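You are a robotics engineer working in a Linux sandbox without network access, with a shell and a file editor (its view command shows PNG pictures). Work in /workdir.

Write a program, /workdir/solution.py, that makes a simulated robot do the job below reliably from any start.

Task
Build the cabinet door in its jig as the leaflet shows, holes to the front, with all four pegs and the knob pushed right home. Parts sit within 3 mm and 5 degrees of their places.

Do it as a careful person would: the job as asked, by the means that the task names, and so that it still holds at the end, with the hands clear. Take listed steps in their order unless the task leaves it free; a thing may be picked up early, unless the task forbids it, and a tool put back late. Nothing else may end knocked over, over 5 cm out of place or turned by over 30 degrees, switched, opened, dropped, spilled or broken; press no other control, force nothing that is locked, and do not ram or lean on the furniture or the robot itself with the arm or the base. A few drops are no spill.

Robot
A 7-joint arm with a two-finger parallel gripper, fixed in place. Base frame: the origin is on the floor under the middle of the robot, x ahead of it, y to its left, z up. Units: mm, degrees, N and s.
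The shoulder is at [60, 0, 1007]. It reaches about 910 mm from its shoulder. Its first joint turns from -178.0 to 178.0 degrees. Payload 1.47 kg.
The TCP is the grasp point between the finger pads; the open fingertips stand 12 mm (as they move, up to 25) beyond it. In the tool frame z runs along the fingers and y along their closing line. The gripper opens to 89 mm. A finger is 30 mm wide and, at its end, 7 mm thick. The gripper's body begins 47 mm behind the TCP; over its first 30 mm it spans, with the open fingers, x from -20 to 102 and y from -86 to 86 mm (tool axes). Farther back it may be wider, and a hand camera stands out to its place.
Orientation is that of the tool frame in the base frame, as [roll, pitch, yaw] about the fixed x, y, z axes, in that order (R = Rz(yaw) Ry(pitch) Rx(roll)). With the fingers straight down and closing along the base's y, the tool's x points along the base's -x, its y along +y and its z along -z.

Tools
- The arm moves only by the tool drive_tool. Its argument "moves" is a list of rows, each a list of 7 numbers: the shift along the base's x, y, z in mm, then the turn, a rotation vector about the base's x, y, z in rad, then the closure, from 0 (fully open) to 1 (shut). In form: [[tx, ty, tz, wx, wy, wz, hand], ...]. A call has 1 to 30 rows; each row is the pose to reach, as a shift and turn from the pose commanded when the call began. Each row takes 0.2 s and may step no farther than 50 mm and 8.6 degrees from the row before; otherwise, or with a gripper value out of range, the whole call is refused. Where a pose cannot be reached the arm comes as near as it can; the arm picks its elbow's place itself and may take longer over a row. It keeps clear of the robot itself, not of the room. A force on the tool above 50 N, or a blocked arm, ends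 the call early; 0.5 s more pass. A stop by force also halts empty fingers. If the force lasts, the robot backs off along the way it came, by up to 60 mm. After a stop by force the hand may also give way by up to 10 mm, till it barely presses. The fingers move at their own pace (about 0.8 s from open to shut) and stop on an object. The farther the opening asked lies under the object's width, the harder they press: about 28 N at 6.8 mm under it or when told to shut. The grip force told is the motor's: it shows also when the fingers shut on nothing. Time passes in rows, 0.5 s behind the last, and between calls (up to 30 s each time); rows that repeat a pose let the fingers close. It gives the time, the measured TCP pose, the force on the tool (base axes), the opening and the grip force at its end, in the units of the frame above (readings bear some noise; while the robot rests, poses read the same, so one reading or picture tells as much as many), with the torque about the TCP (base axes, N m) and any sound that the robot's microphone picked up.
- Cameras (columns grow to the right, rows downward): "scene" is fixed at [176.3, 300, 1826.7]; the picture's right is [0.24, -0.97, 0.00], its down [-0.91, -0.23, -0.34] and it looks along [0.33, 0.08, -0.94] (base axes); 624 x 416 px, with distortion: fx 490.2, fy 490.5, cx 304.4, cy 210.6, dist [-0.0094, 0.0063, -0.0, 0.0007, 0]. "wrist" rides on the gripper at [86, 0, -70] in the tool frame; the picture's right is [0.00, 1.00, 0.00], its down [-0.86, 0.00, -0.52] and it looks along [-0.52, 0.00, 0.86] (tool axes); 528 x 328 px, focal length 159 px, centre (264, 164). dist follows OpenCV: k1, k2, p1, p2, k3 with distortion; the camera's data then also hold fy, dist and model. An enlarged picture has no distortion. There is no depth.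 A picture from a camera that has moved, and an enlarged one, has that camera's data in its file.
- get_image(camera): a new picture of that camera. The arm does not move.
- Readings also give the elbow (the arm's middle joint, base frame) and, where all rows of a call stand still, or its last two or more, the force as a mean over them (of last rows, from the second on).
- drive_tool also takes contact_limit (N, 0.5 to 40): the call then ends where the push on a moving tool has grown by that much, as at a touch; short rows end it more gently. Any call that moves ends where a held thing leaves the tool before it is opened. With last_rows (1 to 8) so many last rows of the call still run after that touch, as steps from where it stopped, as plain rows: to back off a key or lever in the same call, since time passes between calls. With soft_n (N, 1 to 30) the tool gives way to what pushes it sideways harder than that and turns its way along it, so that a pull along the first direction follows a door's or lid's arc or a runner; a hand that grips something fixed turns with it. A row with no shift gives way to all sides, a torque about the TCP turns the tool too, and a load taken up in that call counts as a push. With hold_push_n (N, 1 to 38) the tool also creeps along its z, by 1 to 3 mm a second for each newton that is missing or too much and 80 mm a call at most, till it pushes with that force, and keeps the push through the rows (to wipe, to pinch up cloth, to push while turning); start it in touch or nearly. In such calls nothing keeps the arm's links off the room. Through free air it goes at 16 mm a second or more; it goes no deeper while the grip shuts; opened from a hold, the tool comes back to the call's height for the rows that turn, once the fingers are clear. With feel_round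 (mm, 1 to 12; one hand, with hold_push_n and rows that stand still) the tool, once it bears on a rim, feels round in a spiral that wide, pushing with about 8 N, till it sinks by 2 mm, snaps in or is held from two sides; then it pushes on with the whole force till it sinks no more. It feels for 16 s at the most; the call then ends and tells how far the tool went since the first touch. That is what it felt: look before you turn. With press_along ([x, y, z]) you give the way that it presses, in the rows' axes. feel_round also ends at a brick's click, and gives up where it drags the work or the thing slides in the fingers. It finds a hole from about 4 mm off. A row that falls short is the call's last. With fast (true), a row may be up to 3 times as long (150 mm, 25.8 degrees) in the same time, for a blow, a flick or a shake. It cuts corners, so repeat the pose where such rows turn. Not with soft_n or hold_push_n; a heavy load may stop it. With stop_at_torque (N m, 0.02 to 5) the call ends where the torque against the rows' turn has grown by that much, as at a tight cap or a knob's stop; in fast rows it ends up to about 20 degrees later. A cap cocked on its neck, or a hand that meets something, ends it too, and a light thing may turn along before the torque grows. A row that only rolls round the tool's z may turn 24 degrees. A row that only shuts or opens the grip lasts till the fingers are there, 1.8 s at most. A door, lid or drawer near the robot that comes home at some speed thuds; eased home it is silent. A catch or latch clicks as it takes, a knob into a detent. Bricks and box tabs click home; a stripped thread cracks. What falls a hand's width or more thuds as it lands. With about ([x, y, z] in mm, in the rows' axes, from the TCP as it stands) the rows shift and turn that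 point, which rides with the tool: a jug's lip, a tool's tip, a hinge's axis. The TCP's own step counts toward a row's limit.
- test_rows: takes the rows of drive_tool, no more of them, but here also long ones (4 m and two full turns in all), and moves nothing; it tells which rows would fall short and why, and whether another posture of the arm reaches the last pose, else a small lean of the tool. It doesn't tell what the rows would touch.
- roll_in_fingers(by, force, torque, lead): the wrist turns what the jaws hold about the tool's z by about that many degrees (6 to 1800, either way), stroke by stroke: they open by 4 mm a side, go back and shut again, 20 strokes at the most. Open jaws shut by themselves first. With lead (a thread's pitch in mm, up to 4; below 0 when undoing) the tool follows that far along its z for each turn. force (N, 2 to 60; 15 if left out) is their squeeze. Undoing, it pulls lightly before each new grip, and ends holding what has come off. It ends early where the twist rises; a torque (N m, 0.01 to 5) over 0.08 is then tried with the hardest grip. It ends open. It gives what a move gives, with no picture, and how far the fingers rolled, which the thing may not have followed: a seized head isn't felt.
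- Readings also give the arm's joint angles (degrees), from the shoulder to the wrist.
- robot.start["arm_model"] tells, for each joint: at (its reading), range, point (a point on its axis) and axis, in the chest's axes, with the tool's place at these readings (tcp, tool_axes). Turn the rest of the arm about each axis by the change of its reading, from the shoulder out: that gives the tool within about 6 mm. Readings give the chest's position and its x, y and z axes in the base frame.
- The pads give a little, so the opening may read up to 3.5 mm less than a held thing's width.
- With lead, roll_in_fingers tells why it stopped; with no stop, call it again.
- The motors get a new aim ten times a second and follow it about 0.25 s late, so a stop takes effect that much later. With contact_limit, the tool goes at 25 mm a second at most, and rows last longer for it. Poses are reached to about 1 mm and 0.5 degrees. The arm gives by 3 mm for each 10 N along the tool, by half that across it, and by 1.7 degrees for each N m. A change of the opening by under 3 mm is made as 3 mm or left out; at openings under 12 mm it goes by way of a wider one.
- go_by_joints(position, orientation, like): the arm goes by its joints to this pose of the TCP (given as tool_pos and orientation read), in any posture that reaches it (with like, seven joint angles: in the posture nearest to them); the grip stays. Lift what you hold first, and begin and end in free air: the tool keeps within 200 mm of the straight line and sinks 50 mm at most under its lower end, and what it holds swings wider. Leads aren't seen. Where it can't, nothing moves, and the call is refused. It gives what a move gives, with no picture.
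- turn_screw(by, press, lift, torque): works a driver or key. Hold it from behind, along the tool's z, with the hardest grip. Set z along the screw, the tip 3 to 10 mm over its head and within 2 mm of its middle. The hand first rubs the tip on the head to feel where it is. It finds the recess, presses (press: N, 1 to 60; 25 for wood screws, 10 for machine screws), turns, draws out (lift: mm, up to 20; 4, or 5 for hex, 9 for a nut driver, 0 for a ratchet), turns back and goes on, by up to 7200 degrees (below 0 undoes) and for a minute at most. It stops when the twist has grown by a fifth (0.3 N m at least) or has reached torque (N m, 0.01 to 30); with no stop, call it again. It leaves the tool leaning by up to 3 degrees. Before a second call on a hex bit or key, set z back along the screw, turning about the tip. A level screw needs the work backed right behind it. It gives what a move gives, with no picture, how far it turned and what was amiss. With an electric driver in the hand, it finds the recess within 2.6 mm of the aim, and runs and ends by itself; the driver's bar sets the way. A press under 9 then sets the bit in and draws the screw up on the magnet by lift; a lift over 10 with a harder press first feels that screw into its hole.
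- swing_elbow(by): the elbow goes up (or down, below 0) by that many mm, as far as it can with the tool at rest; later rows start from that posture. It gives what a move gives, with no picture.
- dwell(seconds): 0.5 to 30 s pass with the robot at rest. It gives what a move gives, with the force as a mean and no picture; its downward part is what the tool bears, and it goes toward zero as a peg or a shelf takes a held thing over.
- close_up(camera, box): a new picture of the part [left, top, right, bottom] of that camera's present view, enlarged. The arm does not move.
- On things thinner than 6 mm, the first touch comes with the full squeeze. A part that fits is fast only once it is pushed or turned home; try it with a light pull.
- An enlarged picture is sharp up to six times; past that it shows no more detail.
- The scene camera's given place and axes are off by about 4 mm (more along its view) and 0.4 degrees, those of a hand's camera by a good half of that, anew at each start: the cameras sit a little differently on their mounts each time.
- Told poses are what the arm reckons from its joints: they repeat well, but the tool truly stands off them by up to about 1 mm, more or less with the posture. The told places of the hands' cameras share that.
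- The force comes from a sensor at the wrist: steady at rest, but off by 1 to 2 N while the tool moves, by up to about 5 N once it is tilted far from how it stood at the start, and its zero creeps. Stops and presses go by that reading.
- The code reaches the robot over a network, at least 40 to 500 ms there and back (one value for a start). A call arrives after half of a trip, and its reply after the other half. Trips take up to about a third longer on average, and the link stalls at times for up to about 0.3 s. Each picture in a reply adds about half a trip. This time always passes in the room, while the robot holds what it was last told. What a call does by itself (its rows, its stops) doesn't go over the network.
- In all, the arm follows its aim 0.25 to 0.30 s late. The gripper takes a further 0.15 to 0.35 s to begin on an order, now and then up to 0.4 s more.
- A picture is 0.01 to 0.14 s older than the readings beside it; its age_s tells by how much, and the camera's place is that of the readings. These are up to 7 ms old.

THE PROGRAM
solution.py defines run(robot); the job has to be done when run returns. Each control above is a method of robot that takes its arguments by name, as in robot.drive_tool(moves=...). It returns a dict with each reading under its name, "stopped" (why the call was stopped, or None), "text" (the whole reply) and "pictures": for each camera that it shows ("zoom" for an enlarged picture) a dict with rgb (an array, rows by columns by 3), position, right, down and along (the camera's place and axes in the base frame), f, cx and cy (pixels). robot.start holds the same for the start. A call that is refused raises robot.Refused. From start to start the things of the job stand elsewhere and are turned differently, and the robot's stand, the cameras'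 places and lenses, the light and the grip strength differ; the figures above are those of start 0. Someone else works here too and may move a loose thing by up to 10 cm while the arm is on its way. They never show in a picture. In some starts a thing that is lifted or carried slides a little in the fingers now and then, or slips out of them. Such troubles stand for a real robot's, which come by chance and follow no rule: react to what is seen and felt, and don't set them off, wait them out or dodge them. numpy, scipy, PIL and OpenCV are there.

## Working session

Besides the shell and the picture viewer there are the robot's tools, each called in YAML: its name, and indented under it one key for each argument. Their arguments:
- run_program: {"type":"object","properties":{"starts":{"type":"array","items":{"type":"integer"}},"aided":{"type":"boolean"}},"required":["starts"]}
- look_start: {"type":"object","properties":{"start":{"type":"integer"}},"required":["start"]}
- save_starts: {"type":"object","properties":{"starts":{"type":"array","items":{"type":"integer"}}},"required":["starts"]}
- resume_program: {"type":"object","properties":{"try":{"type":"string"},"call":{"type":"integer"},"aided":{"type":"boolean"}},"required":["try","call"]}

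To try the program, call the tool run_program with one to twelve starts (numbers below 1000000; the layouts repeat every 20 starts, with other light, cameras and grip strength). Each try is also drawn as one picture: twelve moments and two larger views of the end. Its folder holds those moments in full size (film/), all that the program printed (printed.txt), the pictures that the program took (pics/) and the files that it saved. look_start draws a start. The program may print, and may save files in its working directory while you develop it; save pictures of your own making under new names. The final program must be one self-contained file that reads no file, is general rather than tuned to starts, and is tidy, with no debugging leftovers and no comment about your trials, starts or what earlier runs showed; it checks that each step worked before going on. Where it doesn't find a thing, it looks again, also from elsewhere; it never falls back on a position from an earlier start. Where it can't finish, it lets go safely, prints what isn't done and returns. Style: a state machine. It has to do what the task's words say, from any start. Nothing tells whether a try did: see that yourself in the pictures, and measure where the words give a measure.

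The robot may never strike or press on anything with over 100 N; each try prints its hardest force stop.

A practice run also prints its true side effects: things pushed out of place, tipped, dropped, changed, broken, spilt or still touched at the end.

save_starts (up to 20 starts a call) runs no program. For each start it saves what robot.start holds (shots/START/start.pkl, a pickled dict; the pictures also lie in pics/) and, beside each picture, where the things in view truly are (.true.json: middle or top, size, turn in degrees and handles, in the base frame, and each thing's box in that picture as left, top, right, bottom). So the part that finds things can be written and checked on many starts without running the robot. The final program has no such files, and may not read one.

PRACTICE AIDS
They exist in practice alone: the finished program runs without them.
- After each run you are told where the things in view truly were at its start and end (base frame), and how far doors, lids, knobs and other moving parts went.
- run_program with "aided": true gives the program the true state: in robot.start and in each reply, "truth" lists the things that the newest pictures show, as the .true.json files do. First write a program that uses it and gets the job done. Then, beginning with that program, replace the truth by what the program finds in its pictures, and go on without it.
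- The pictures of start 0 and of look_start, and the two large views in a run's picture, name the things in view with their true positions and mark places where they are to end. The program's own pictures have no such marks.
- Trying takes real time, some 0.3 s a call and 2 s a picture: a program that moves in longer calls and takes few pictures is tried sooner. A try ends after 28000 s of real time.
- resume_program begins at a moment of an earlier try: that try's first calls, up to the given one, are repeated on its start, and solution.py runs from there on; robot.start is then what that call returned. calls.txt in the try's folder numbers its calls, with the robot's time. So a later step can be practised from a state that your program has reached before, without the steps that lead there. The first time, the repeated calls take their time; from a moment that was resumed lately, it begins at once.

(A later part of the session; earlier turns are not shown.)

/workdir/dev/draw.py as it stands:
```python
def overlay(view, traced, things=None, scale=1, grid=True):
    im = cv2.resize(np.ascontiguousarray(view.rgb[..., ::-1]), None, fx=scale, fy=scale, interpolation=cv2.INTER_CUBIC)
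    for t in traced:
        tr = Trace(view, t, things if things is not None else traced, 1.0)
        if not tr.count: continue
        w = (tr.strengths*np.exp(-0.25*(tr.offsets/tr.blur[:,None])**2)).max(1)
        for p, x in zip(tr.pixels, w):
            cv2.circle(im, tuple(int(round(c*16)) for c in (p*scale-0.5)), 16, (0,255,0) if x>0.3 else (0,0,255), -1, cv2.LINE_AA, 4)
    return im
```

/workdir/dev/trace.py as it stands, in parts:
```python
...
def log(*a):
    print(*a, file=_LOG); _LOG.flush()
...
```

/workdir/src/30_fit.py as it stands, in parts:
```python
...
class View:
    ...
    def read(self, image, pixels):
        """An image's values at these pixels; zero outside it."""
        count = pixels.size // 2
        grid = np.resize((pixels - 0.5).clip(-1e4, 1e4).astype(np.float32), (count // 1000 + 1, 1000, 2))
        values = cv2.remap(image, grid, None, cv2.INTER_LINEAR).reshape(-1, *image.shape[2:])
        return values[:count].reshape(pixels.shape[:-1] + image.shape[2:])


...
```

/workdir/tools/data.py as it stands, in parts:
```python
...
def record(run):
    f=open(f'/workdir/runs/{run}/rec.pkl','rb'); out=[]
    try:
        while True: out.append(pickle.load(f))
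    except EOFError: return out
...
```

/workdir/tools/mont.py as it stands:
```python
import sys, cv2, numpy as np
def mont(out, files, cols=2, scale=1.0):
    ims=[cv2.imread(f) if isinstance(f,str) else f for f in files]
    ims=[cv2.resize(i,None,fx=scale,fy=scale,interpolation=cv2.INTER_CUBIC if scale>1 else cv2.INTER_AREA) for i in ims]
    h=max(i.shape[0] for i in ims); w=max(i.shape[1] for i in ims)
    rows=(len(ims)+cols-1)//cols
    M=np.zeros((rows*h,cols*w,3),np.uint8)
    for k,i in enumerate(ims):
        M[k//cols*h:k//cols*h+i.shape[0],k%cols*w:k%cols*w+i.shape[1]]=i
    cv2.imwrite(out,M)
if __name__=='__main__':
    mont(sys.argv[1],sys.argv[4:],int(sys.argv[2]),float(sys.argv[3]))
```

run_program:
  starts: [0,1,12,6]
  aided: true

```text
start 0: the program ran to its end; ended at 518 s after 325 calls; force stops 0; side effects: none; picture: runs/014_start0/film.png
truly, at the start (base frame, mm): hinge stile middle [404.0, 416.0, 762.0], turned -43.0 degrees; knob stile middle [344.0, 390.0, 762.0], turned -48.0 degrees; end rail middle [212.0, 559.0, 829.0], turned -45.0 degrees; middle rail middle [269.0, 615.0, 829.0], turned -45.0 degrees; end rail middle [325.0, 672.0, 829.0], turned 135.0 degrees; door panel middle [636.0, 269.0, 808.0], turned -45.0 degrees; door panel middle [686.0, 318.0, 808.0], turned -45.0 degrees; square peg middle [527.0, 244.0, 766.0], turned -45.0 degrees; square peg middle [550.0, 215.0, 766.0], turned -43.0 degrees; square peg middle [583.0, 187.0, 766.0], turned -45.0 degrees; square peg middle [607.0, 159.0, 766.0], turned -42.0 degrees; wooden knob middle [649.0, 122.0, 772.0], turned -45.0 degrees
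truly, at the end (base frame, mm): hinge stile middle [485.0, 485.0, 802.0], turned -45.0 degrees; knob stile middle [485.0, 484.0, 957.0], turned -45.0 degrees; end rail middle [395.0, 574.0, 880.0], turned -45.0 degrees; middle rail middle [485.0, 484.0, 880.0], turned -45.0 degrees; end rail middle [576.0, 394.0, 880.0], turned 135.0 degrees; door panel middle [440.0, 530.0, 879.0], turned 135.0 degrees; door panel middle [530.0, 440.0, 879.0], turned -45.0 degrees; square peg middle [527.0, 244.0, 766.0], turned -45.0 degrees; square peg middle [566.0, 204.0, 766.0], turned -45.0 degrees; square peg middle [584.0, 187.0, 766.0], turned -43.0 degrees; square peg middle [616.0, 155.0, 766.0], turned -45.0 degrees; wooden knob middle [649.0, 122.0, 772.0], turned -45.0 degrees; leaflet middle [871.0, 444.0, 873.0], turned -51.0 degrees
carry: go_by_joints was refused: it found no way there; nothing moved
approach: the left panel could not be measured
carry: go_by_joints was refused: it found no way there; nothing moved
carry: go_by_joints was refused: it found no way there; nothing moved
carry: go_by_joints was refused: it found no way there; nothing moved
carry: go_by_joints was refused: it found no way there; nothing moved
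carry: go_by_joints was refused: it found no way there; nothing moved
Not done: lower left peg, lower right peg, upper left peg, upper right peg, knob

start 1: the program ran to its end; ended at 282 s after 199 calls; force stops 1, the hardest at 58 N; side effects: shk stile top is still touched; shk peg is still touched; picture: runs/014_start1/film.png
truly, at the start (base frame, mm): hinge stile middle [439.0, 244.0, 762.0], turned -46.0 degrees; knob stile middle [407.0, 179.0, 762.0], turned -46.0 degrees; end rail middle [247.0, 382.0, 829.0], turned -45.0 degrees; middle rail middle [304.0, 438.0, 829.0], turned -45.0 degrees; end rail middle [361.0, 495.0, 829.0], turned 135.0 degrees; door panel middle [672.0, 92.0, 808.0], turned -45.0 degrees; door panel middle [721.0, 142.0, 808.0], turned -45.0 degrees; square peg middle [561.0, 69.0, 766.0], turned -40.0 degrees; square peg middle [590.0, 39.0, 766.0], turned -45.0 degrees; square peg middle [619.0, 11.0, 766.0], turned -45.0 degrees; square peg middle [647.0, -18.0, 766.0], turned -45.0 degrees; wooden knob middle [739.0, -82.0, 760.0], turned -42.0 degrees
truly, at the end (base frame, mm): hinge stile middle [519.0, 307.0, 803.0], turned -45.0 degrees; knob stile middle [514.0, 301.0, 958.0], turned -44.0 degrees; end rail middle [425.0, 393.0, 881.0], turned -44.0 degrees; middle rail middle [517.0, 304.0, 880.0], turned -44.0 degrees; end rail middle [608.0, 215.0, 880.0], turned 136.0 degrees; door panel middle [563.0, 260.0, 880.0], turned -44.0 degrees; door panel middle [470.0, 349.0, 880.0], turned -44.0 degrees; square peg middle [561.0, 69.0, 766.0], turned -40.0 degrees; square peg middle [590.0, 39.0, 766.0], turned -45.0 degrees; square peg middle [619.0, 11.0, 766.0], turned -45.0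 degrees; square peg middle [499.0, 182.0, 909.0], turned 165.0 degrees; wooden knob middle [739.0, -82.0, 760.0], turned -42.0 degrees
carry: the force on the tool passed its limit at 58 N (the readings are from after the stop); the commanded pose is now the measured one
carry: there is no free way
carry: there is no free way
carry: there is no free way
carry: there is no free way
carry: there is no free way
carry: there is no free way
carry: there is no free way
carry: there is no free way
carry: there is no free way
Not done: lower left peg, lower right peg, upper left peg, upper right peg, knob

start 12: the program ran to its end; ended at 274 s after 194 calls; force stops 0; side effects: none; picture: runs/014_start12/film.png
truly, at the start (base frame, mm): hinge stile middle [531.0, 331.0, 762.0], turned -41.0 degrees; knob stile middle [463.0, 247.0, 762.0], turned -48.0 degrees; end rail middle [318.0, 453.0, 829.0], turned -45.0 degrees; middle rail middle [375.0, 509.0, 829.0], turned -45.0 degrees; end rail middle [431.0, 566.0, 829.0], turned 135.0 degrees; door panel middle [742.0, 163.0, 808.0], turned -45.0 degrees; door panel middle [792.0, 212.0, 808.0], turned -45.0 degrees; square peg middle [630.0, 138.0, 766.0], turned -48.0 degrees; square peg middle [661.0, 110.0, 766.0], turned -45.0 degrees; square peg middle [692.0, 77.0, 766.0], turned -51.0 degrees; square peg middle [720.0, 53.0, 766.0], turned -44.0 degrees; wooden knob middle [818.0, -41.0, 751.0], turned 37.0 degrees
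truly, at the end (base frame, mm): hinge stile middle [591.0, 379.0, 802.0], turned -45.0 degrees; knob stile middle [463.0, 247.0, 762.0], turned -48.0 degrees; end rail middle [500.0, 469.0, 880.0], turned -45.0 degrees; middle rail middle [591.0, 379.0, 880.0], turned -45.0 degrees; end rail middle [318.0, 452.0, 829.0], turned 135.0 degrees; door panel middle [742.0, 163.0, 808.0], turned -45.0 degrees; door panel middle [792.0, 212.0, 808.0], turned -45.0 degrees; square peg middle [630.0, 138.0, 766.0], turned -48.0 degrees; square peg middle [661.0, 110.0, 766.0], turned -45.0 degrees; square peg middle [692.0, 77.0, 766.0], turned -51.0 degrees; square peg middle [720.0, 53.0, 766.0], turned -44.0 degrees; wooden knob middle [818.0, -41.0, 751.0], turned 37.0 degrees
carry: go_by_joints was refused: it found no way there; nothing moved
carry: go_by_joints was refused: it found no way there; nothing moved
carry: go_by_joints was refused: it found no way there; nothing moved
carry: go_by_joints was refused: it found no way there; nothing moved
carry: go_by_joints was refused: it found no way there; nothing moved
Not done: right rail, left panel, right panel, knob stile, lower left peg, lower right peg, upper left peg, upper right peg, knob

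start 6: the program ran to its end; ended at 466 s after 296 calls; force stops 0; side effects: shk peg is still touched; picture: runs/014_start6/film.png
truly, at the start (base frame, mm): hinge stile middle [328.0, 322.0, 762.0], turned -43.0 degrees; knob stile middle [258.0, 271.0, 762.0], turned -58.0 degrees; end rail middle [106.0, 453.0, 829.0], turned -45.0 degrees; middle rail middle [163.0, 509.0, 829.0], turned -45.0 degrees; end rail middle [219.0, 566.0, 829.0], turned 135.0 degrees; door panel middle [530.0, 163.0, 808.0], turned -45.0 degrees; door panel middle [580.0, 212.0, 808.0], turned -45.0 degrees; square peg middle [428.0, 136.0, 766.0], turned -53.0 degrees; square peg middle [452.0, 104.0, 766.0], turned -44.0 degrees; square peg middle [488.0, 75.0, 766.0], turned -44.0 degrees; square peg middle [506.0, 53.0, 766.0], turned -45.0 degrees; wooden knob middle [538.0, -22.0, 751.0], turned -176.0 degrees
truly, at the end (base frame, mm): hinge stile middle [376.0, 380.0, 821.0], turned -45.0 degrees; knob stile middle [388.0, 366.0, 975.0], turned -45.0 degrees; end rail middle [293.0, 462.0, 914.0], turned -45.0 degrees; middle rail middle [382.0, 373.0, 898.0], turned -45.0 degrees; end rail middle [472.0, 283.0, 882.0], turned 135.0 degrees; door panel middle [427.0, 328.0, 890.0], turned -45.0 degrees; door panel middle [337.0, 418.0, 906.0], turned -45.0 degrees; square peg middle [428.0, 136.0, 766.0], turned -53.0 degrees; square peg middle [466.0, 92.0, 766.0], turned 134.0 degrees; square peg middle [280.0, 462.0, 844.0], turned 135.0 degrees; square peg middle [506.0, 53.0, 766.0], turned -45.0 degrees; wooden knob middle [538.0, -22.0, 751.0], turned -176.0 degrees
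grasp: stopped in row 4: the held thing left the tool; the commanded pose is now the measured one
carry: go_by_joints was refused: it found no way there; nothing moved
check: the lower left peg does not go right home
carry: there is no free way
carry: there is no free way
carry: there is no free way
carry: there is no free way
carry: there is no free way
carry: there is no free way
Not done: lower left peg, lower right peg, upper left peg, upper right peg, knob
```

```bash
cd /workdir; cat > tools/lg.sh <<'EOF'
#!/bin/sh
# lg.sh run from to : log lines between calls
grep -v TRUE /workdir/runs/$1/log.txt | awk -v a=$2 -v b=$3 '/^   #/{n=substr($1,2)+0} n>=a && n<=b' | sed "s/'contact_limit': /L/; s/ r0.0//; s/drive //; s/  */ /g; s/\[ /[/g; s/ \]/]/g; s/stopped in row/row/" | cut -c1-${4:-200}
EOF
chmod +x tools/lg.sh; tools/lg.sh 014_start1 190 199 | uniq | head -22; echo; tools/lg.sh 014_start6 190 296 | grep -v "^ #.*gap [0-9.]* $" | head -70
```

```text
 #190 t264 go_by -> [319.7 -191.9 221.7] F [0.4 0.3 -0.1] gap 35.2 
 #191 t267 n9 [0. 0. -125.] -> [319.5 -190.8 97.6] F [0.4 0.3 0.] gap 35.2 
 M034 confirm sup 0.86 sh 0.91 n 76 PEG at [319.4 -141.3 26.4] d [-0.73 -0.83 0.14] [-0.33 1.03 -0.88]
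== grasp lower left peg cpu 27
 #193 t269 n1 [0. 0. 0.] -> [319.5 -191.2 97.7] F [0.5 0.2 -0.2] gap 24.4 
 #194 t270 n1 [-0.23 -0.42 -0.07] r1.4 -> [319.3 -191.3 97.6] F [0.3 0.3 -0.2] gap 24.4 
 #195 t273 n3 [-0.15 25.5 -54.31] {L8.0} -> [318.8 -166. 42.9] F [0.4 0.2 -0.1] gap 24.4 
 #196 t274 n1 [0. 0. 0.] -> [318.8 -166.1 43.] F [0.4 0.4 -0.1] gap 8.1 
 #197 t276 n4 [0. -0. 35.] -> [319.1 -166.1 78.] F [0.6 0.3 -0.3] gap 8.1 
== carry lower left peg cpu 27
 #198 t278 n2 [-0. 0. 50.] -> [319. -166.2 127.9] F [0.4 0.4 -0.4] gap 8.1 
 #199 t282 go_by -> [60.4 -83.7 187.4] F [1.6 0.8 -0.7] gap 8.1 stops so far: 1, the hardest at 58 N / stopped: the force on the tool passed its limit at 58 N (the readings are from after the stop); t
!! TROUBLE the force on the tool passed its limit at 58 N (the readings are from after the stop); the commanded pose is now the measured one
== recover lower left peg cpu 28
== carry lower left peg cpu 28
!! TROUBLE there is no free way
== recover lower left peg cpu 29
== carry lower left peg cpu 29
!! TROUBLE there is no free way
== recover lower left peg cpu 29
== carry lower left peg cpu 29
!! TROUBLE there is no free way

 #194 t299 n7 [-0.11 -0.1 -156.] {L6.0} -> [63.1 1.1 191.7] F [0.1 -0.3 0.1] gap 5.9 row 7: touch 
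== release right panel cpu 28
== check right panel cpu 28
 M029 check sup 0.40 sh 0.56 n 545 PANEL at [63.2 1. 140.2] d [0.03 0.06 0.45] [-0.07 -0.05 0.22] | door at [-0.6 1.3 0.5] d [0.07 0.35 0.18] [0.12 0.02 0.07] | cam [-0.38 0.66 0.06]
== approach knob stile cpu 28
 M030 confirm sup 0.82 sh 0.95 n 55 KNOB_STILE at [-8.6 -161.3 22.7] d [0.57 -0.02 0.27] [-0.01 -0.03 -0.04]
== grasp knob stile cpu 28
== carry knob stile cpu 28
 M031 sight_held sup 0.51 sh 0.66 n 479 KNOB_STILE at [1.1 -49.5 252.9] d [0.49 0.16 -0.35] [0.22 0.14 -0.25] | door at [-0.1 0.2 0.4] d [-0.08 0.18 0.43] [-0.07 0.02 -0.04] | cam [-0.33 -0.13 0.37]
== fit knob stile cpu 29
 M032 sight_held sup 0.40 sh 0.68 n 303 KNOB_STILE at [0.9 0.2 252.8] d [0.86 -0.36 -0.12] [-0.03 0.05 -0.12] | door at [-0.2 0.3 0.4] d [-0.1 0.08 -0.04] [-0.02 0.01 -0.04] | cam [-0.17 -0.19 0.22]
== release knob stile cpu 29
== check knob stile cpu 29
 M033 check sup 0.47 sh 0.79 n 293 KNOB_STILE at [-0.1 0.7 218.1] d [-0.05 0.13 0.23] [0.06 0.11 -0.04] | door at [-0.1 0.3 0.4] d [0.08 0.05 0.] [-0.13 0.01 -0.] | cam [0.04 0.16 0.13]
== approach lower left peg cpu 29
 M034 confirm sup 0.90 sh 0.94 n 76 PEG at [247.1 -139.9 26.4] d [1.2 1.11 0.62] [0.18 0.78 -0.24]
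== grasp lower left peg cpu 31
== carry lower left peg cpu 31
!! TROUBLE go_by_joints was refused: it found no way there; nothing moved
== recover lower left peg cpu 32
== carry lower left peg cpu 32
 M035 sight_held sup 0.48 sh 0.69 n 223 PEG at [264.5 -141.2 52.6] d [-0.1 -1.9 -1.02] [-0.39 -0.04 0.04] | TRAY at [289.7 -139. -1.] d [-0.01 0.49 -0.77] [0.08 -0.03 -0.08] | cam [0.08 0.55 -0.15]
== fit lower left peg cpu 32
 M036 sight_held sup 0.49 sh 0.74 n 250 PEG at [264.5 -138.6 33.1] d [-0.4 0.13 0.65] [0. -0.04 -0.01] | TRAY at [289.7 -140.2 -1.] d [-0. -1.13 0.01] [-0.05 -0.05 -0.08] | cam [0.1 -0.6 -0.26]
== release lower left peg cpu 32
== approach lower left peg cpu 32
 M037 confirm sup 0.92 sh 0.95 n 97 PEG at [292.6 -134.5 26.2] d [0.77 2.29 0.47] [-1.16 0.41 -1.34]
== grasp lower left peg cpu 34
== carry lower left peg cpu 34
 M038 sight_held sup 0.56 sh 0.66 n 283 PEG at [-127.4 -83. 70.1] d [0.23 0.55 0.] [0.77 0.01 -0.13] | door at [0.2 -0.1 0.3] d [0.21 -0.07 0.3] [-0.11 0.02 -0.03] | cam [0.54 -0.16 -0.85]
== fit lower left peg cpu 35
 M039 sight_held sup 0.54 sh 0.69 n 399 PEG at [-126.8 -33.6 70.6] d [0.45 -0.16 0.17] [0.19 0.04 0.11] | door at [-0.2 -0.2 0.2] d [-0.37 -0.12 -0.1] [-0.02 0.03 -0.07] | cam [0.3 -0.21 -0.77]
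 #257 t400 n1 [0.04 25. -0.06] {L6.0} -> [-128.4 -44. 87.1] F [0.2 1.3 -0.8] gap 8.2 row 1: touch 
 #258 t402 n12 [0.04 22.53 -0.05] {L15.0} -> [-128.5 -36.4 86.7] F [0.4 -1.2 0.1] gap 8.2 row 10: touch 
== release lower left peg cpu 35
== check lower left peg cpu 35
 M040 check sup 0.61 sh 0.83 n 377 PEG at [-128.2 -13.1 70.8] d [-0.57 -1.75 0.46] [-0.07 0.01 -0.01] | door at [-0.6 0.3 -0.6] d [-0.41 0.47 -0.81] [-0.04 -0. -0.12] | cam [0.08 0.34 -0.21]
== press lower left peg cpu 35
 #266 t417 n20 [0.15 38.55 -0.11] {L18.0} -> [-128.9 -52.7 82.4] F [0.2 -2.3 -0.3] gap 0.0 row 12: touch 
 M041 check sup 0.55 sh 0.75 n 398 PEG at [-128.3 -12.8 70.6] d [-0.08 0.29 -0.21] [0.09 0.03 0.02] | door at [-0.5 0.1 -0.4] d [0.03 -0.21 0.25] [-0.02 0.01 -0.05] | cam [-0.01 0.29 -0.36]
== press lower left peg cpu 36
 #275 t432 n24 [0.22 46.2 -0.15] {L26.0} -> [-128. -52.8 82.5] F [0.4 -3.7 0.7] gap 0.0 row 13: touch 
 M042 check sup 0.54 sh 0.72 n 425 PEG at [-128.1 -12.8 70.4] d [0.13 -0.02 -0.16] [0.09 -0.02 0.15] | door at [-0.5 0. -0.] d [0.02 -0.08 0.32] [0.03 0.02 -0.04] | cam [0.05 0.21 -0.28]
== press lower left peg cpu 36
 #284 t448 n28 [0.3 54.2 -0.15] {L34.0} -> [-128.7 -52.7 82.5] F [0.3 -3.1 -0.6] gap 0.0 row 15: touch 
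 M043 check sup 0.53 sh 0.64 n 421 PEG at [-128.1 -12.8 70.6] d [0.08 0.04 0.17] [0.03 0.02 0.14] | door at [-0.5 -0.1 -0.1] d [0.04 -0.14 -0.09] [-0.01 0.01 -0.02] | cam [0.07 0.15 -0.35]
!! TROUBLE the lower left peg does not go right home
== recover lower left peg cpu 36
== approach lower left peg cpu 36
 M044 confirm sup 0.77 sh 0.84 n 57 PEG at [-128.5 -12.1 70.8] d [-0.41 0.71 0.2] [1.4 0.57 0.72]
== grasp lower left peg cpu 36
== carry lower left peg cpu 37
!! TROUBLE there is no free way
== recover lower left peg cpu 37
== carry lower left peg cpu 37
!! TROUBLE there is no free way
== recover lower left peg cpu 37
== carry lower left peg cpu 37
!! TROUBLE there is no free way
== recover lower left peg cpu 37
== carry lower left peg cpu 37
!! TROUBLE there is no free way
== recover lower left peg cpu 37
== carry lower left peg cpu 37
!! TROUBLE there is no free way
== recover lower left peg cpu 37
== carry lower left peg cpu 37
!! TROUBLE there is no free way
== give_up lower left peg cpu 37
```

```bash
cd /workdir && cat > /tmp/c.py <<'EOF'
exec(open('/workdir/tools/data.py').read())
for run in ('014_start1','014_start12'):
    R=record(run); j=R[0]['joint angles']; t=0
    for n,(c,a,r) in enumerate(R[1:],1):
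        if c=='go_by_joints' and (n>150 or np.abs(np.array(a['like'])-r['joint angles']).max()>8):
            print(n,'%.1fs'%(r['time']-t),np.round(j).astype(int),np.round(a['like']).astype(int),np.round(r['joint angles']).astype(int))
        if 'joint angles' in r: j=r['joint angles']; t=r['time']
print(r['text'])
EOF
python3 /tmp/c.py; grep -n -i "refus" runs/014_start12/calls.txt | head -3;  grep -n go_by runs/014_start12/calls.txt | tail -5 | cut -c1-300
```

```text
151 1.5s [   6   33    3   83   -1   65 -126] [  25    9    1   87    0   84 -109] [  25    9    1   87    0   84 -110]
167 2.1s [  24   19    4   81    0   81 -108] [  27   -4    0  143    0   41 -107] [  23   -4    4  143    0   41 -108]
174 1.8s [  22   -1    5  144    0   37 -107] [  32    5    1  103    0   72 -102] [  25    5    8  102   -1   72 -102]
190 4.9s [  31   16    3   79   -1   85 -100] [-29   7  18 115  26  46 106] [-28   7  16 115  27  46 105]
199 4.1s [-21  18  14 117  29  34 103] [  56  -21   -8  150   -9   26 -171] [ 22  18  12 100 -21  80 -33]
110 1.5s [  51   -3   12  133   -8   32 -157] [  65   -2   -3  132  -10   33 -156] [  51   -2   12  132   -9   33 -156]
118 2.6s [  49   -7   13  112   -4   58 -164] [  56    1    6  129   -9   34 -157] [  48    1   14  129   -9   34 -157]
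130 1.5s [  55   -3    8  133   -8   33 -158] [  65   -3   -3  132  -10   33 -156] [  55   -3    8  133   -9   33 -156]
150 1.5s [  51   -3   11  133   -9   32 -157] [  66   -3   -3  132  -10   33 -156] [  51   -3   11  132   -9   33 -156]
158 1.8s [  49   -6   12  111   -4   58 -163] [  56    1    6  129   -9   34 -157] [  48    1   13  129  -10   34 -157]
170 1.6s [  48   -3   14  134   -8   32 -157] [  66   -3   -3  132  -10   33 -156] [  48   -3   14  132   -8   33 -157]
178 2.6s [  46   -7   15  111   -4   58 -163] [  56    1    6  129   -9   34 -157] [  46    0   16  129   -9   33 -157]
time: 273.8
tool_pos: [300.9, 434.8, 929.9]
orientation: [179.9, 18.7, -134.2]
ft_force: [0.5, -0.2, 0.1]
moment: [0.02, 0.07, 0.01]
finger_gap: 61.2
gripper_force: 0.1
joint angles: [45.2, -3.2, 17.1, 133.1, -8.0, 32.2, -157.4]
elbow: [73.2, 35.1, 1302.0]
joints allow a turn about the tool's z of: [330.0, -10.0]
chest position: [0.0, 0.1, 1006.9]
chest axes: [[1.0, 0.0, 0.0], [0.0, 1.0, 0.0], [0.0, 0.0, 1.0]]
138:138 207.4 s go_by_joints
150:150 219.6 s go_by_joints
158:158 234.5 s go_by_joints
170:170 246.9 s go_by_joints
178:178 263.1 s go_by_joints
```

```bash
cd /workdir && wc -l src/* && cat mk.sh
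```

```text
   71 src/10_geom.py
  149 src/20_solids.py
   76 src/25_kit.py
  197 src/30_fit.py
   75 src/32_spot.py
   38 src/35_hand.py
  127 src/37_leaflet.py
   67 src/40_kin.py
  178 src/50_arm.py
  151 src/60_bench.py
  168 src/65_plan.py
  280 src/70_build.py
 1577 total
#!/bin/sh
# ./mk.sh dev [extra files] -> traced build; ./mk.sh -> final build
cd /workdir
if [ "$1" = dev ]; then shift; cat src/*.py dev/draw.py dev/trace.py "$@" > solution.py; else cat src/*.py > solution.py; fi
python3 -m py_compile solution.py && rm -rf __pycache__
```

```bash
cd /workdir && cat src/10_geom.py src/20_solids.py src/25_kit.py
```

```text
import copy
import functools
import itertools
from dataclasses import dataclass

import cv2
import numpy as np
from scipy import linalg, ndimage
from scipy.spatial import ConvexHull
from scipy.spatial.transform import Rotation


# ---------------------------------------------------------------------------
# Poses: 4 x 4 matrices, in mm; angles in degrees
# ---------------------------------------------------------------------------

X, Y, Z = np.eye(3)


def shift(x=0.0, y=0.0, z=0.0):
    pose = np.eye(4)
    pose[:3, 3] = x, y, z
    return pose


def turn(axis, degrees):
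    return nudge([0, 0, 0, *(np.asarray(axis) * degrees)])


def nudge(six):
    """The pose of a shift (first three) and a rotation vector (last three)."""
    pose = shift(*six[:3])
    pose[:3, :3] = cv2.Rodrigues(np.radians(np.array(six[3:], float)))[0]
    return pose


def six_of(pose):
    return np.r_[pose[:3, 3], Rotation.from_matrix(pose[:3, :3]).as_rotvec(degrees=True)]


def inv(pose):
    back = np.eye(4)
    back[:3, :3] = pose[:3, :3].T
    back[:3, 3] = -pose[:3, :3].T @ pose[:3, 3]
    return back


def apply(pose, points):
    return np.asarray(points) @ pose[:3, :3].T + pose[:3, 3]


def frame(x, y, z, origin):
    pose = shift(*origin)
    pose[:3, :3] = Rotation.from_matrix(np.column_stack([x, y, z])).as_matrix()
    return pose


def unit(vector):
    return vector / np.maximum(np.linalg.norm(vector, axis=-1, keepdims=True), 1e-9)


def heading(vector):
    return np.degrees(np.arctan2(vector[1], vector[0]))


def apart(a, b):
    """How far two poses are from each other, in mm and in degrees."""
    six = six_of(inv(a) @ b)
    return np.linalg.norm(six[:3]), np.linalg.norm(six[3:])


# ---------------------------------------------------------------------------
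# Shapes: convex solids, and the edges that a camera sees of them
# ---------------------------------------------------------------------------

class Solid:
    """The convex hull of some corners."""

    def __init__(self, corners):
        hull = ConvexHull(corners)
        self.planes = np.unique(hull.equations.round(5), axis=0)
        edges, sides = [], []
        for face, others in enumerate(hull.neighbors):
            for k, other in enumerate(others):
                normals = hull.equations[[face, other], :3]
                if face < other and normals[0] @ normals[1] < 0.9999:
                    edges.append(hull.points[np.delete(hull.simplices[face], k)])
                    sides.append(normals)
        self.edges, self.sides = np.array(edges), np.array(sides)

    def distance(self, points):
        """About how far points lie outside; below zero inside."""
        return (points @ self.planes[:, :3].T + self.planes[:, 3]).max(axis=-1)

    def hides(self, eye, points, margin):
        at_eye = self.planes[:, :3] @ eye + self.planes[:, 3] - margin
        at_end = points @ self.planes[:, :3].T + self.planes[:, 3] - margin
        crossing = at_eye / (at_eye - at_end + 1e-12)
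        enter = np.where(at_eye > 0, np.where(at_end > 0, 2.0, crossing), 0.0).max(axis=1)
        leave = np.where((at_eye <= 0) & (at_end > 0), crossing, 1.0).min(axis=1)
        return (enter > 0) & (enter < leave)


def box_corners(x, y, z):
    return np.array(list(itertools.product(x, y, z)), float)


def box(x, y, z):
    return Solid(box_corners(x, y, z))


def span(size, middle=0.0):
    return np.array([middle - size / 2, middle + size / 2])


def bevelled(x, y, z, inset, rise):
    """A box that is bevelled round its face at z[1]."""
    narrower = np.array([inset, -inset])
    brim = z[1] - np.sign(z[1] - z[0]) * rise
    return Solid(np.vstack([box_corners(x, y, [z[0], brim]),
                            box_corners(x + narrower, y + narrower, [z[1]])]))


def loop(points):
    return np.stack([points, np.roll(points, -1, axis=0)], axis=1)


def rectangle(x, y, z):
    return loop(box_corners(x, y, z)[[0, 1, 3, 2]])


def ring(radius, y, count=24):
    angles = np.arange(count) * 2 * np.pi / count
    return np.column_stack([radius * np.cos(angles), np.full(count, y), radius * np.sin(angles)])


def spread_along(edges, counts):
    """So many points on each edge, and the edge's direction at each."""
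    edge = np.repeat(np.arange(len(edges)), counts)
    share = (np.arange(len(edge)) - (np.cumsum(counts) - counts)[edge] + 0.5) / counts[edge]
    runs = edges[edge, 1] - edges[edge, 0]
    return edges[edge, 0] + share[:, None] * runs, unit(runs)


class Shape:
    """Solids, and lines on their faces such as the rims of holes."""

    def __init__(self, solids, lines=(), wood=None):
        self.solids, self.lines, self.wood = solids, lines, wood
        self.edges = np.concatenate([solid.edges for solid in solids] + list(lines))
        self.sides = np.concatenate([solid.sides for solid in solids] + [0 * line for line in lines])
        self.crease = np.sum(self.sides[:, 0] * self.sides[:, 1], axis=1) < 0.94
        self.lengths = np.linalg.norm(self.edges[:, 1] - self.edges[:, 0], axis=1)
        self.corners = np.unique(self.edges.reshape(-1, 3), axis=0)
        self.low, self.high = self.corners.min(axis=0), self.corners.max(axis=0)
        self.radius = np.linalg.norm(self.corners, axis=1).max()
        counts = (self.lengths / max(4, self.radius / 50)).astype(int)
        self.skin = np.vstack([self.corners, spread_along(self.edges, counts)[0],
                               [solid.edges.mean(axis=(0, 1)) for solid in solids]])

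    def marks(self, spacing, eye):
        """Points on the edges that face an eye, and the edges' directions there."""
        facing = np.einsum('esk,ek->es', self.sides, eye - self.edges[:, 0]) >= 0
        shown = np.where(self.crease, facing.any(axis=1), facing[:, 0] != facing[:, 1])
        counts = np.maximum(1, np.round((self.lengths[shown] / spacing) ** 0.8))
        return spread_along(self.edges[shown], counts.astype(int))

    def distance(self, points, enough):
        """About how far the nearest of some points lies outside, up to `enough`."""
        near = points[np.all((points > self.low - enough) & (points < self.high + enough), axis=1)]
        return min([enough] + [solid.distance(near).min() for solid in self.solids if len(near)])

    def hides(self, eye, points, margin):
        hidden = np.zeros(len(points), bool)
        for solid in self.solids:
            hidden |= solid.hides(eye, points, margin)
        return hidden


class Thing:
    """A shape at a pose."""

    def __init__(self, shape, pose):
        self.shape, self.pose = shape, pose

    @property
    def place(self):
        return self.pose[:3, 3]

    @property
    def corners(self):
        return apply(self.pose, self.shape.corners)

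    def hides(self, eye, points, margin=-0.08):
        back = inv(self.pose)
        eye, points = apply(back, eye), apply(back, points)
        near = np.linalg.norm(np.cross(unit(points - eye), eye), axis=1) < self.shape.radius + 5
        hidden = np.zeros(len(points), bool)
        if near.any():
            hidden[near] = self.shape.hides(eye, points[near], margin)
        return hidden

    def clearance(self, others, enough):
        """About how far the nearest of other things is, up to `enough`; below zero if they overlap."""
        for other in others:
            distance = np.linalg.norm(other.place - self.place)
            if enough > -3 and distance < self.shape.radius + other.shape.radius + enough:
                relative = inv(self.pose) @ other.pose
                enough = self.shape.distance(apply(relative, other.shape.skin), enough)
                enough = other.shape.distance(apply(inv(relative), self.shape.skin), enough)
        return enough


def joined(things, pose):
    """Several things as one, with its origin at a pose."""
    members = [(inv(pose) @ thing.pose, thing.shape) for thing in things]
    solids = [Solid(apply(at, solid.edges.reshape(-1, 3))) for at, shape in members for solid in shape.solids]
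    return Thing(Shape(solids, [apply(at, line) for at, shape in members for line in shape.lines]), pose)


# ---------------------------------------------------------------------------
# The kit. Each part has the axes of the finished door: x to the right,
# y from the front to the back, z up. Fixtures have their origin on the bench.
# ---------------------------------------------------------------------------

BENCH_TOP = 740.0
RAIL_X = 127.5          # end rails and peg holes, from the middle of a stile
PANEL_X = RAIL_X / 2
HOLE_Z = 7.5            # peg holes, from the middle of a stile toward its groove
KNOB_HOLE = np.array([70.0, 0.0, 4.5])
FACE = -9.5             # the door's front
DOOR_GIVE = 0.09        # how far the door leans back under a push, for each mm over the lower pegs
SIDES = (-1, 1)

# Kinds of wood: the ranges of their warmth and redness over those of the grey bench.
PLYWOOD = np.array([[25, 70], [-12, 20]])
PALE_WOOD = np.array([[13, 34], [-3, 6]])
DARK_WOOD = np.array([[14, 60], [4.5, 20]])


def jig_shape():
    solids = [box(span(330), [-40, 45], [0, 40])]
    for side in SIDES:
        solids += [bevelled(span(40, 60 * side), span(18, -19), [40, 64], 2, 3),
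                   bevelled(span(40, 60 * side), span(30, 25), [40, 80], 2, 3),
                   bevelled(span(14, 158 * side), span(40), [40, 56], 2, 3)]
    return Shape(solids, wood=PLYWOOD)


def stile_shape(groove_side, more_lines=()):
    holes = [rectangle(span(8.7, RAIL_X * side), [FACE], span(8.7, HOLE_Z * groove_side)) for side in SIDES]
    groove = rectangle(span(283), span(7), [22.5 * groove_side])
    return Shape([box(span(300), span(19), span(45))], [groove, *holes, *more_lines], PALE_WOOD)


def rail_shape(groove_sides, holed):
    tenons = [bevelled(span(27), span(6), [55 * end, 83 * end], 1.5, 3) for end in SIDES]
    lines = []
    for side in groove_sides:
        lines.append(rectangle([22.5 * side], span(7), span(110))[::2])
        lines += [rectangle([22.5 * side, 14.5 * side], span(7), [55 * end])[1:] for end in SIDES]
    if holed:
        lines += [rectangle(span(9.3), [3 * side], span(9.3, 70 * end)) for side in SIDES for end in SIDES]
    return Shape([box(span(45), span(19), span(110)), *tenons], lines, PALE_WOOD)


def turned(*profile):
    return Solid(np.vstack([ring(radius, y) for radius, y in profile]))


JIG = jig_shape()
RAIL_RACK = Shape([box(span(80), span(220), [0, 34])], wood=PLYWOOD)
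PANEL_RACK = Shape([box(span(120), span(120), [0, 26])], wood=PLYWOOD)
TRAY = Shape([box(span(210), span(40), [0, 8]), box([-105, 45], span(16), [8, 22]),
              box([60, 105], span(40), [8, 24])], [loop(ring(5, 24, 12)[:, [0, 2, 1]] + 82.5 * X)], PLYWOOD)
HINGE_STILE = stile_shape(1)
KNOB_STILE = stile_shape(-1, [loop(ring(4.6, FACE, 12) + KNOB_HOLE)])
END_RAIL = rail_shape([1], holed=True)
MIDDLE_RAIL = rail_shape(SIDES, holed=False)
PANEL = Shape([Solid(np.vstack([box_corners(span(96.4), span(6), span(119)),
                                box_corners(span(93.4), span(3), span(125))]))], wood=PALE_WOOD)
PEG = Shape([Solid(np.vstack([box_corners(span(8), span(30), span(8)),
                              box_corners(span(5.3), span(34), span(5.3))]))], wood=DARK_WOOD)
KNOB = Shape([turned((8.2, -20.5), (14, -16.5), (14, -7.5), (7.3, -3.5)), turned((7.3, -3.5), (7.3, 4.5)),
              turned((7.3, 4.5), (9, 8.5)), turned((4.25, 8.5), (4.25, 19.3), (3.2, 20.5))],
             wood=DARK_WOOD)

# The holes and grooves that tell a part's sides apart: (middle, outward direction, direction across).
HOLLOWS = {
    HINGE_STILE: [([x, FACE, HOLE_Z], -Y, X) for x in (-RAIL_X, RAIL_X)]
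    + [([x, 0, 22.5], Z, Y) for x in (-RAIL_X, 0, RAIL_X)],
    KNOB_STILE: [([x, FACE, -HOLE_Z], -Y, X) for x in (-RAIL_X, RAIL_X)] + [(KNOB_HOLE + FACE * Y, -Y, X)]
    + [([x, 0, -22.5], -Z, Y) for x in (-RAIL_X, 0, RAIL_X)],
    END_RAIL: [([22.5, 0, z], X, Y) for z in (-30, 0, 30)]}
```

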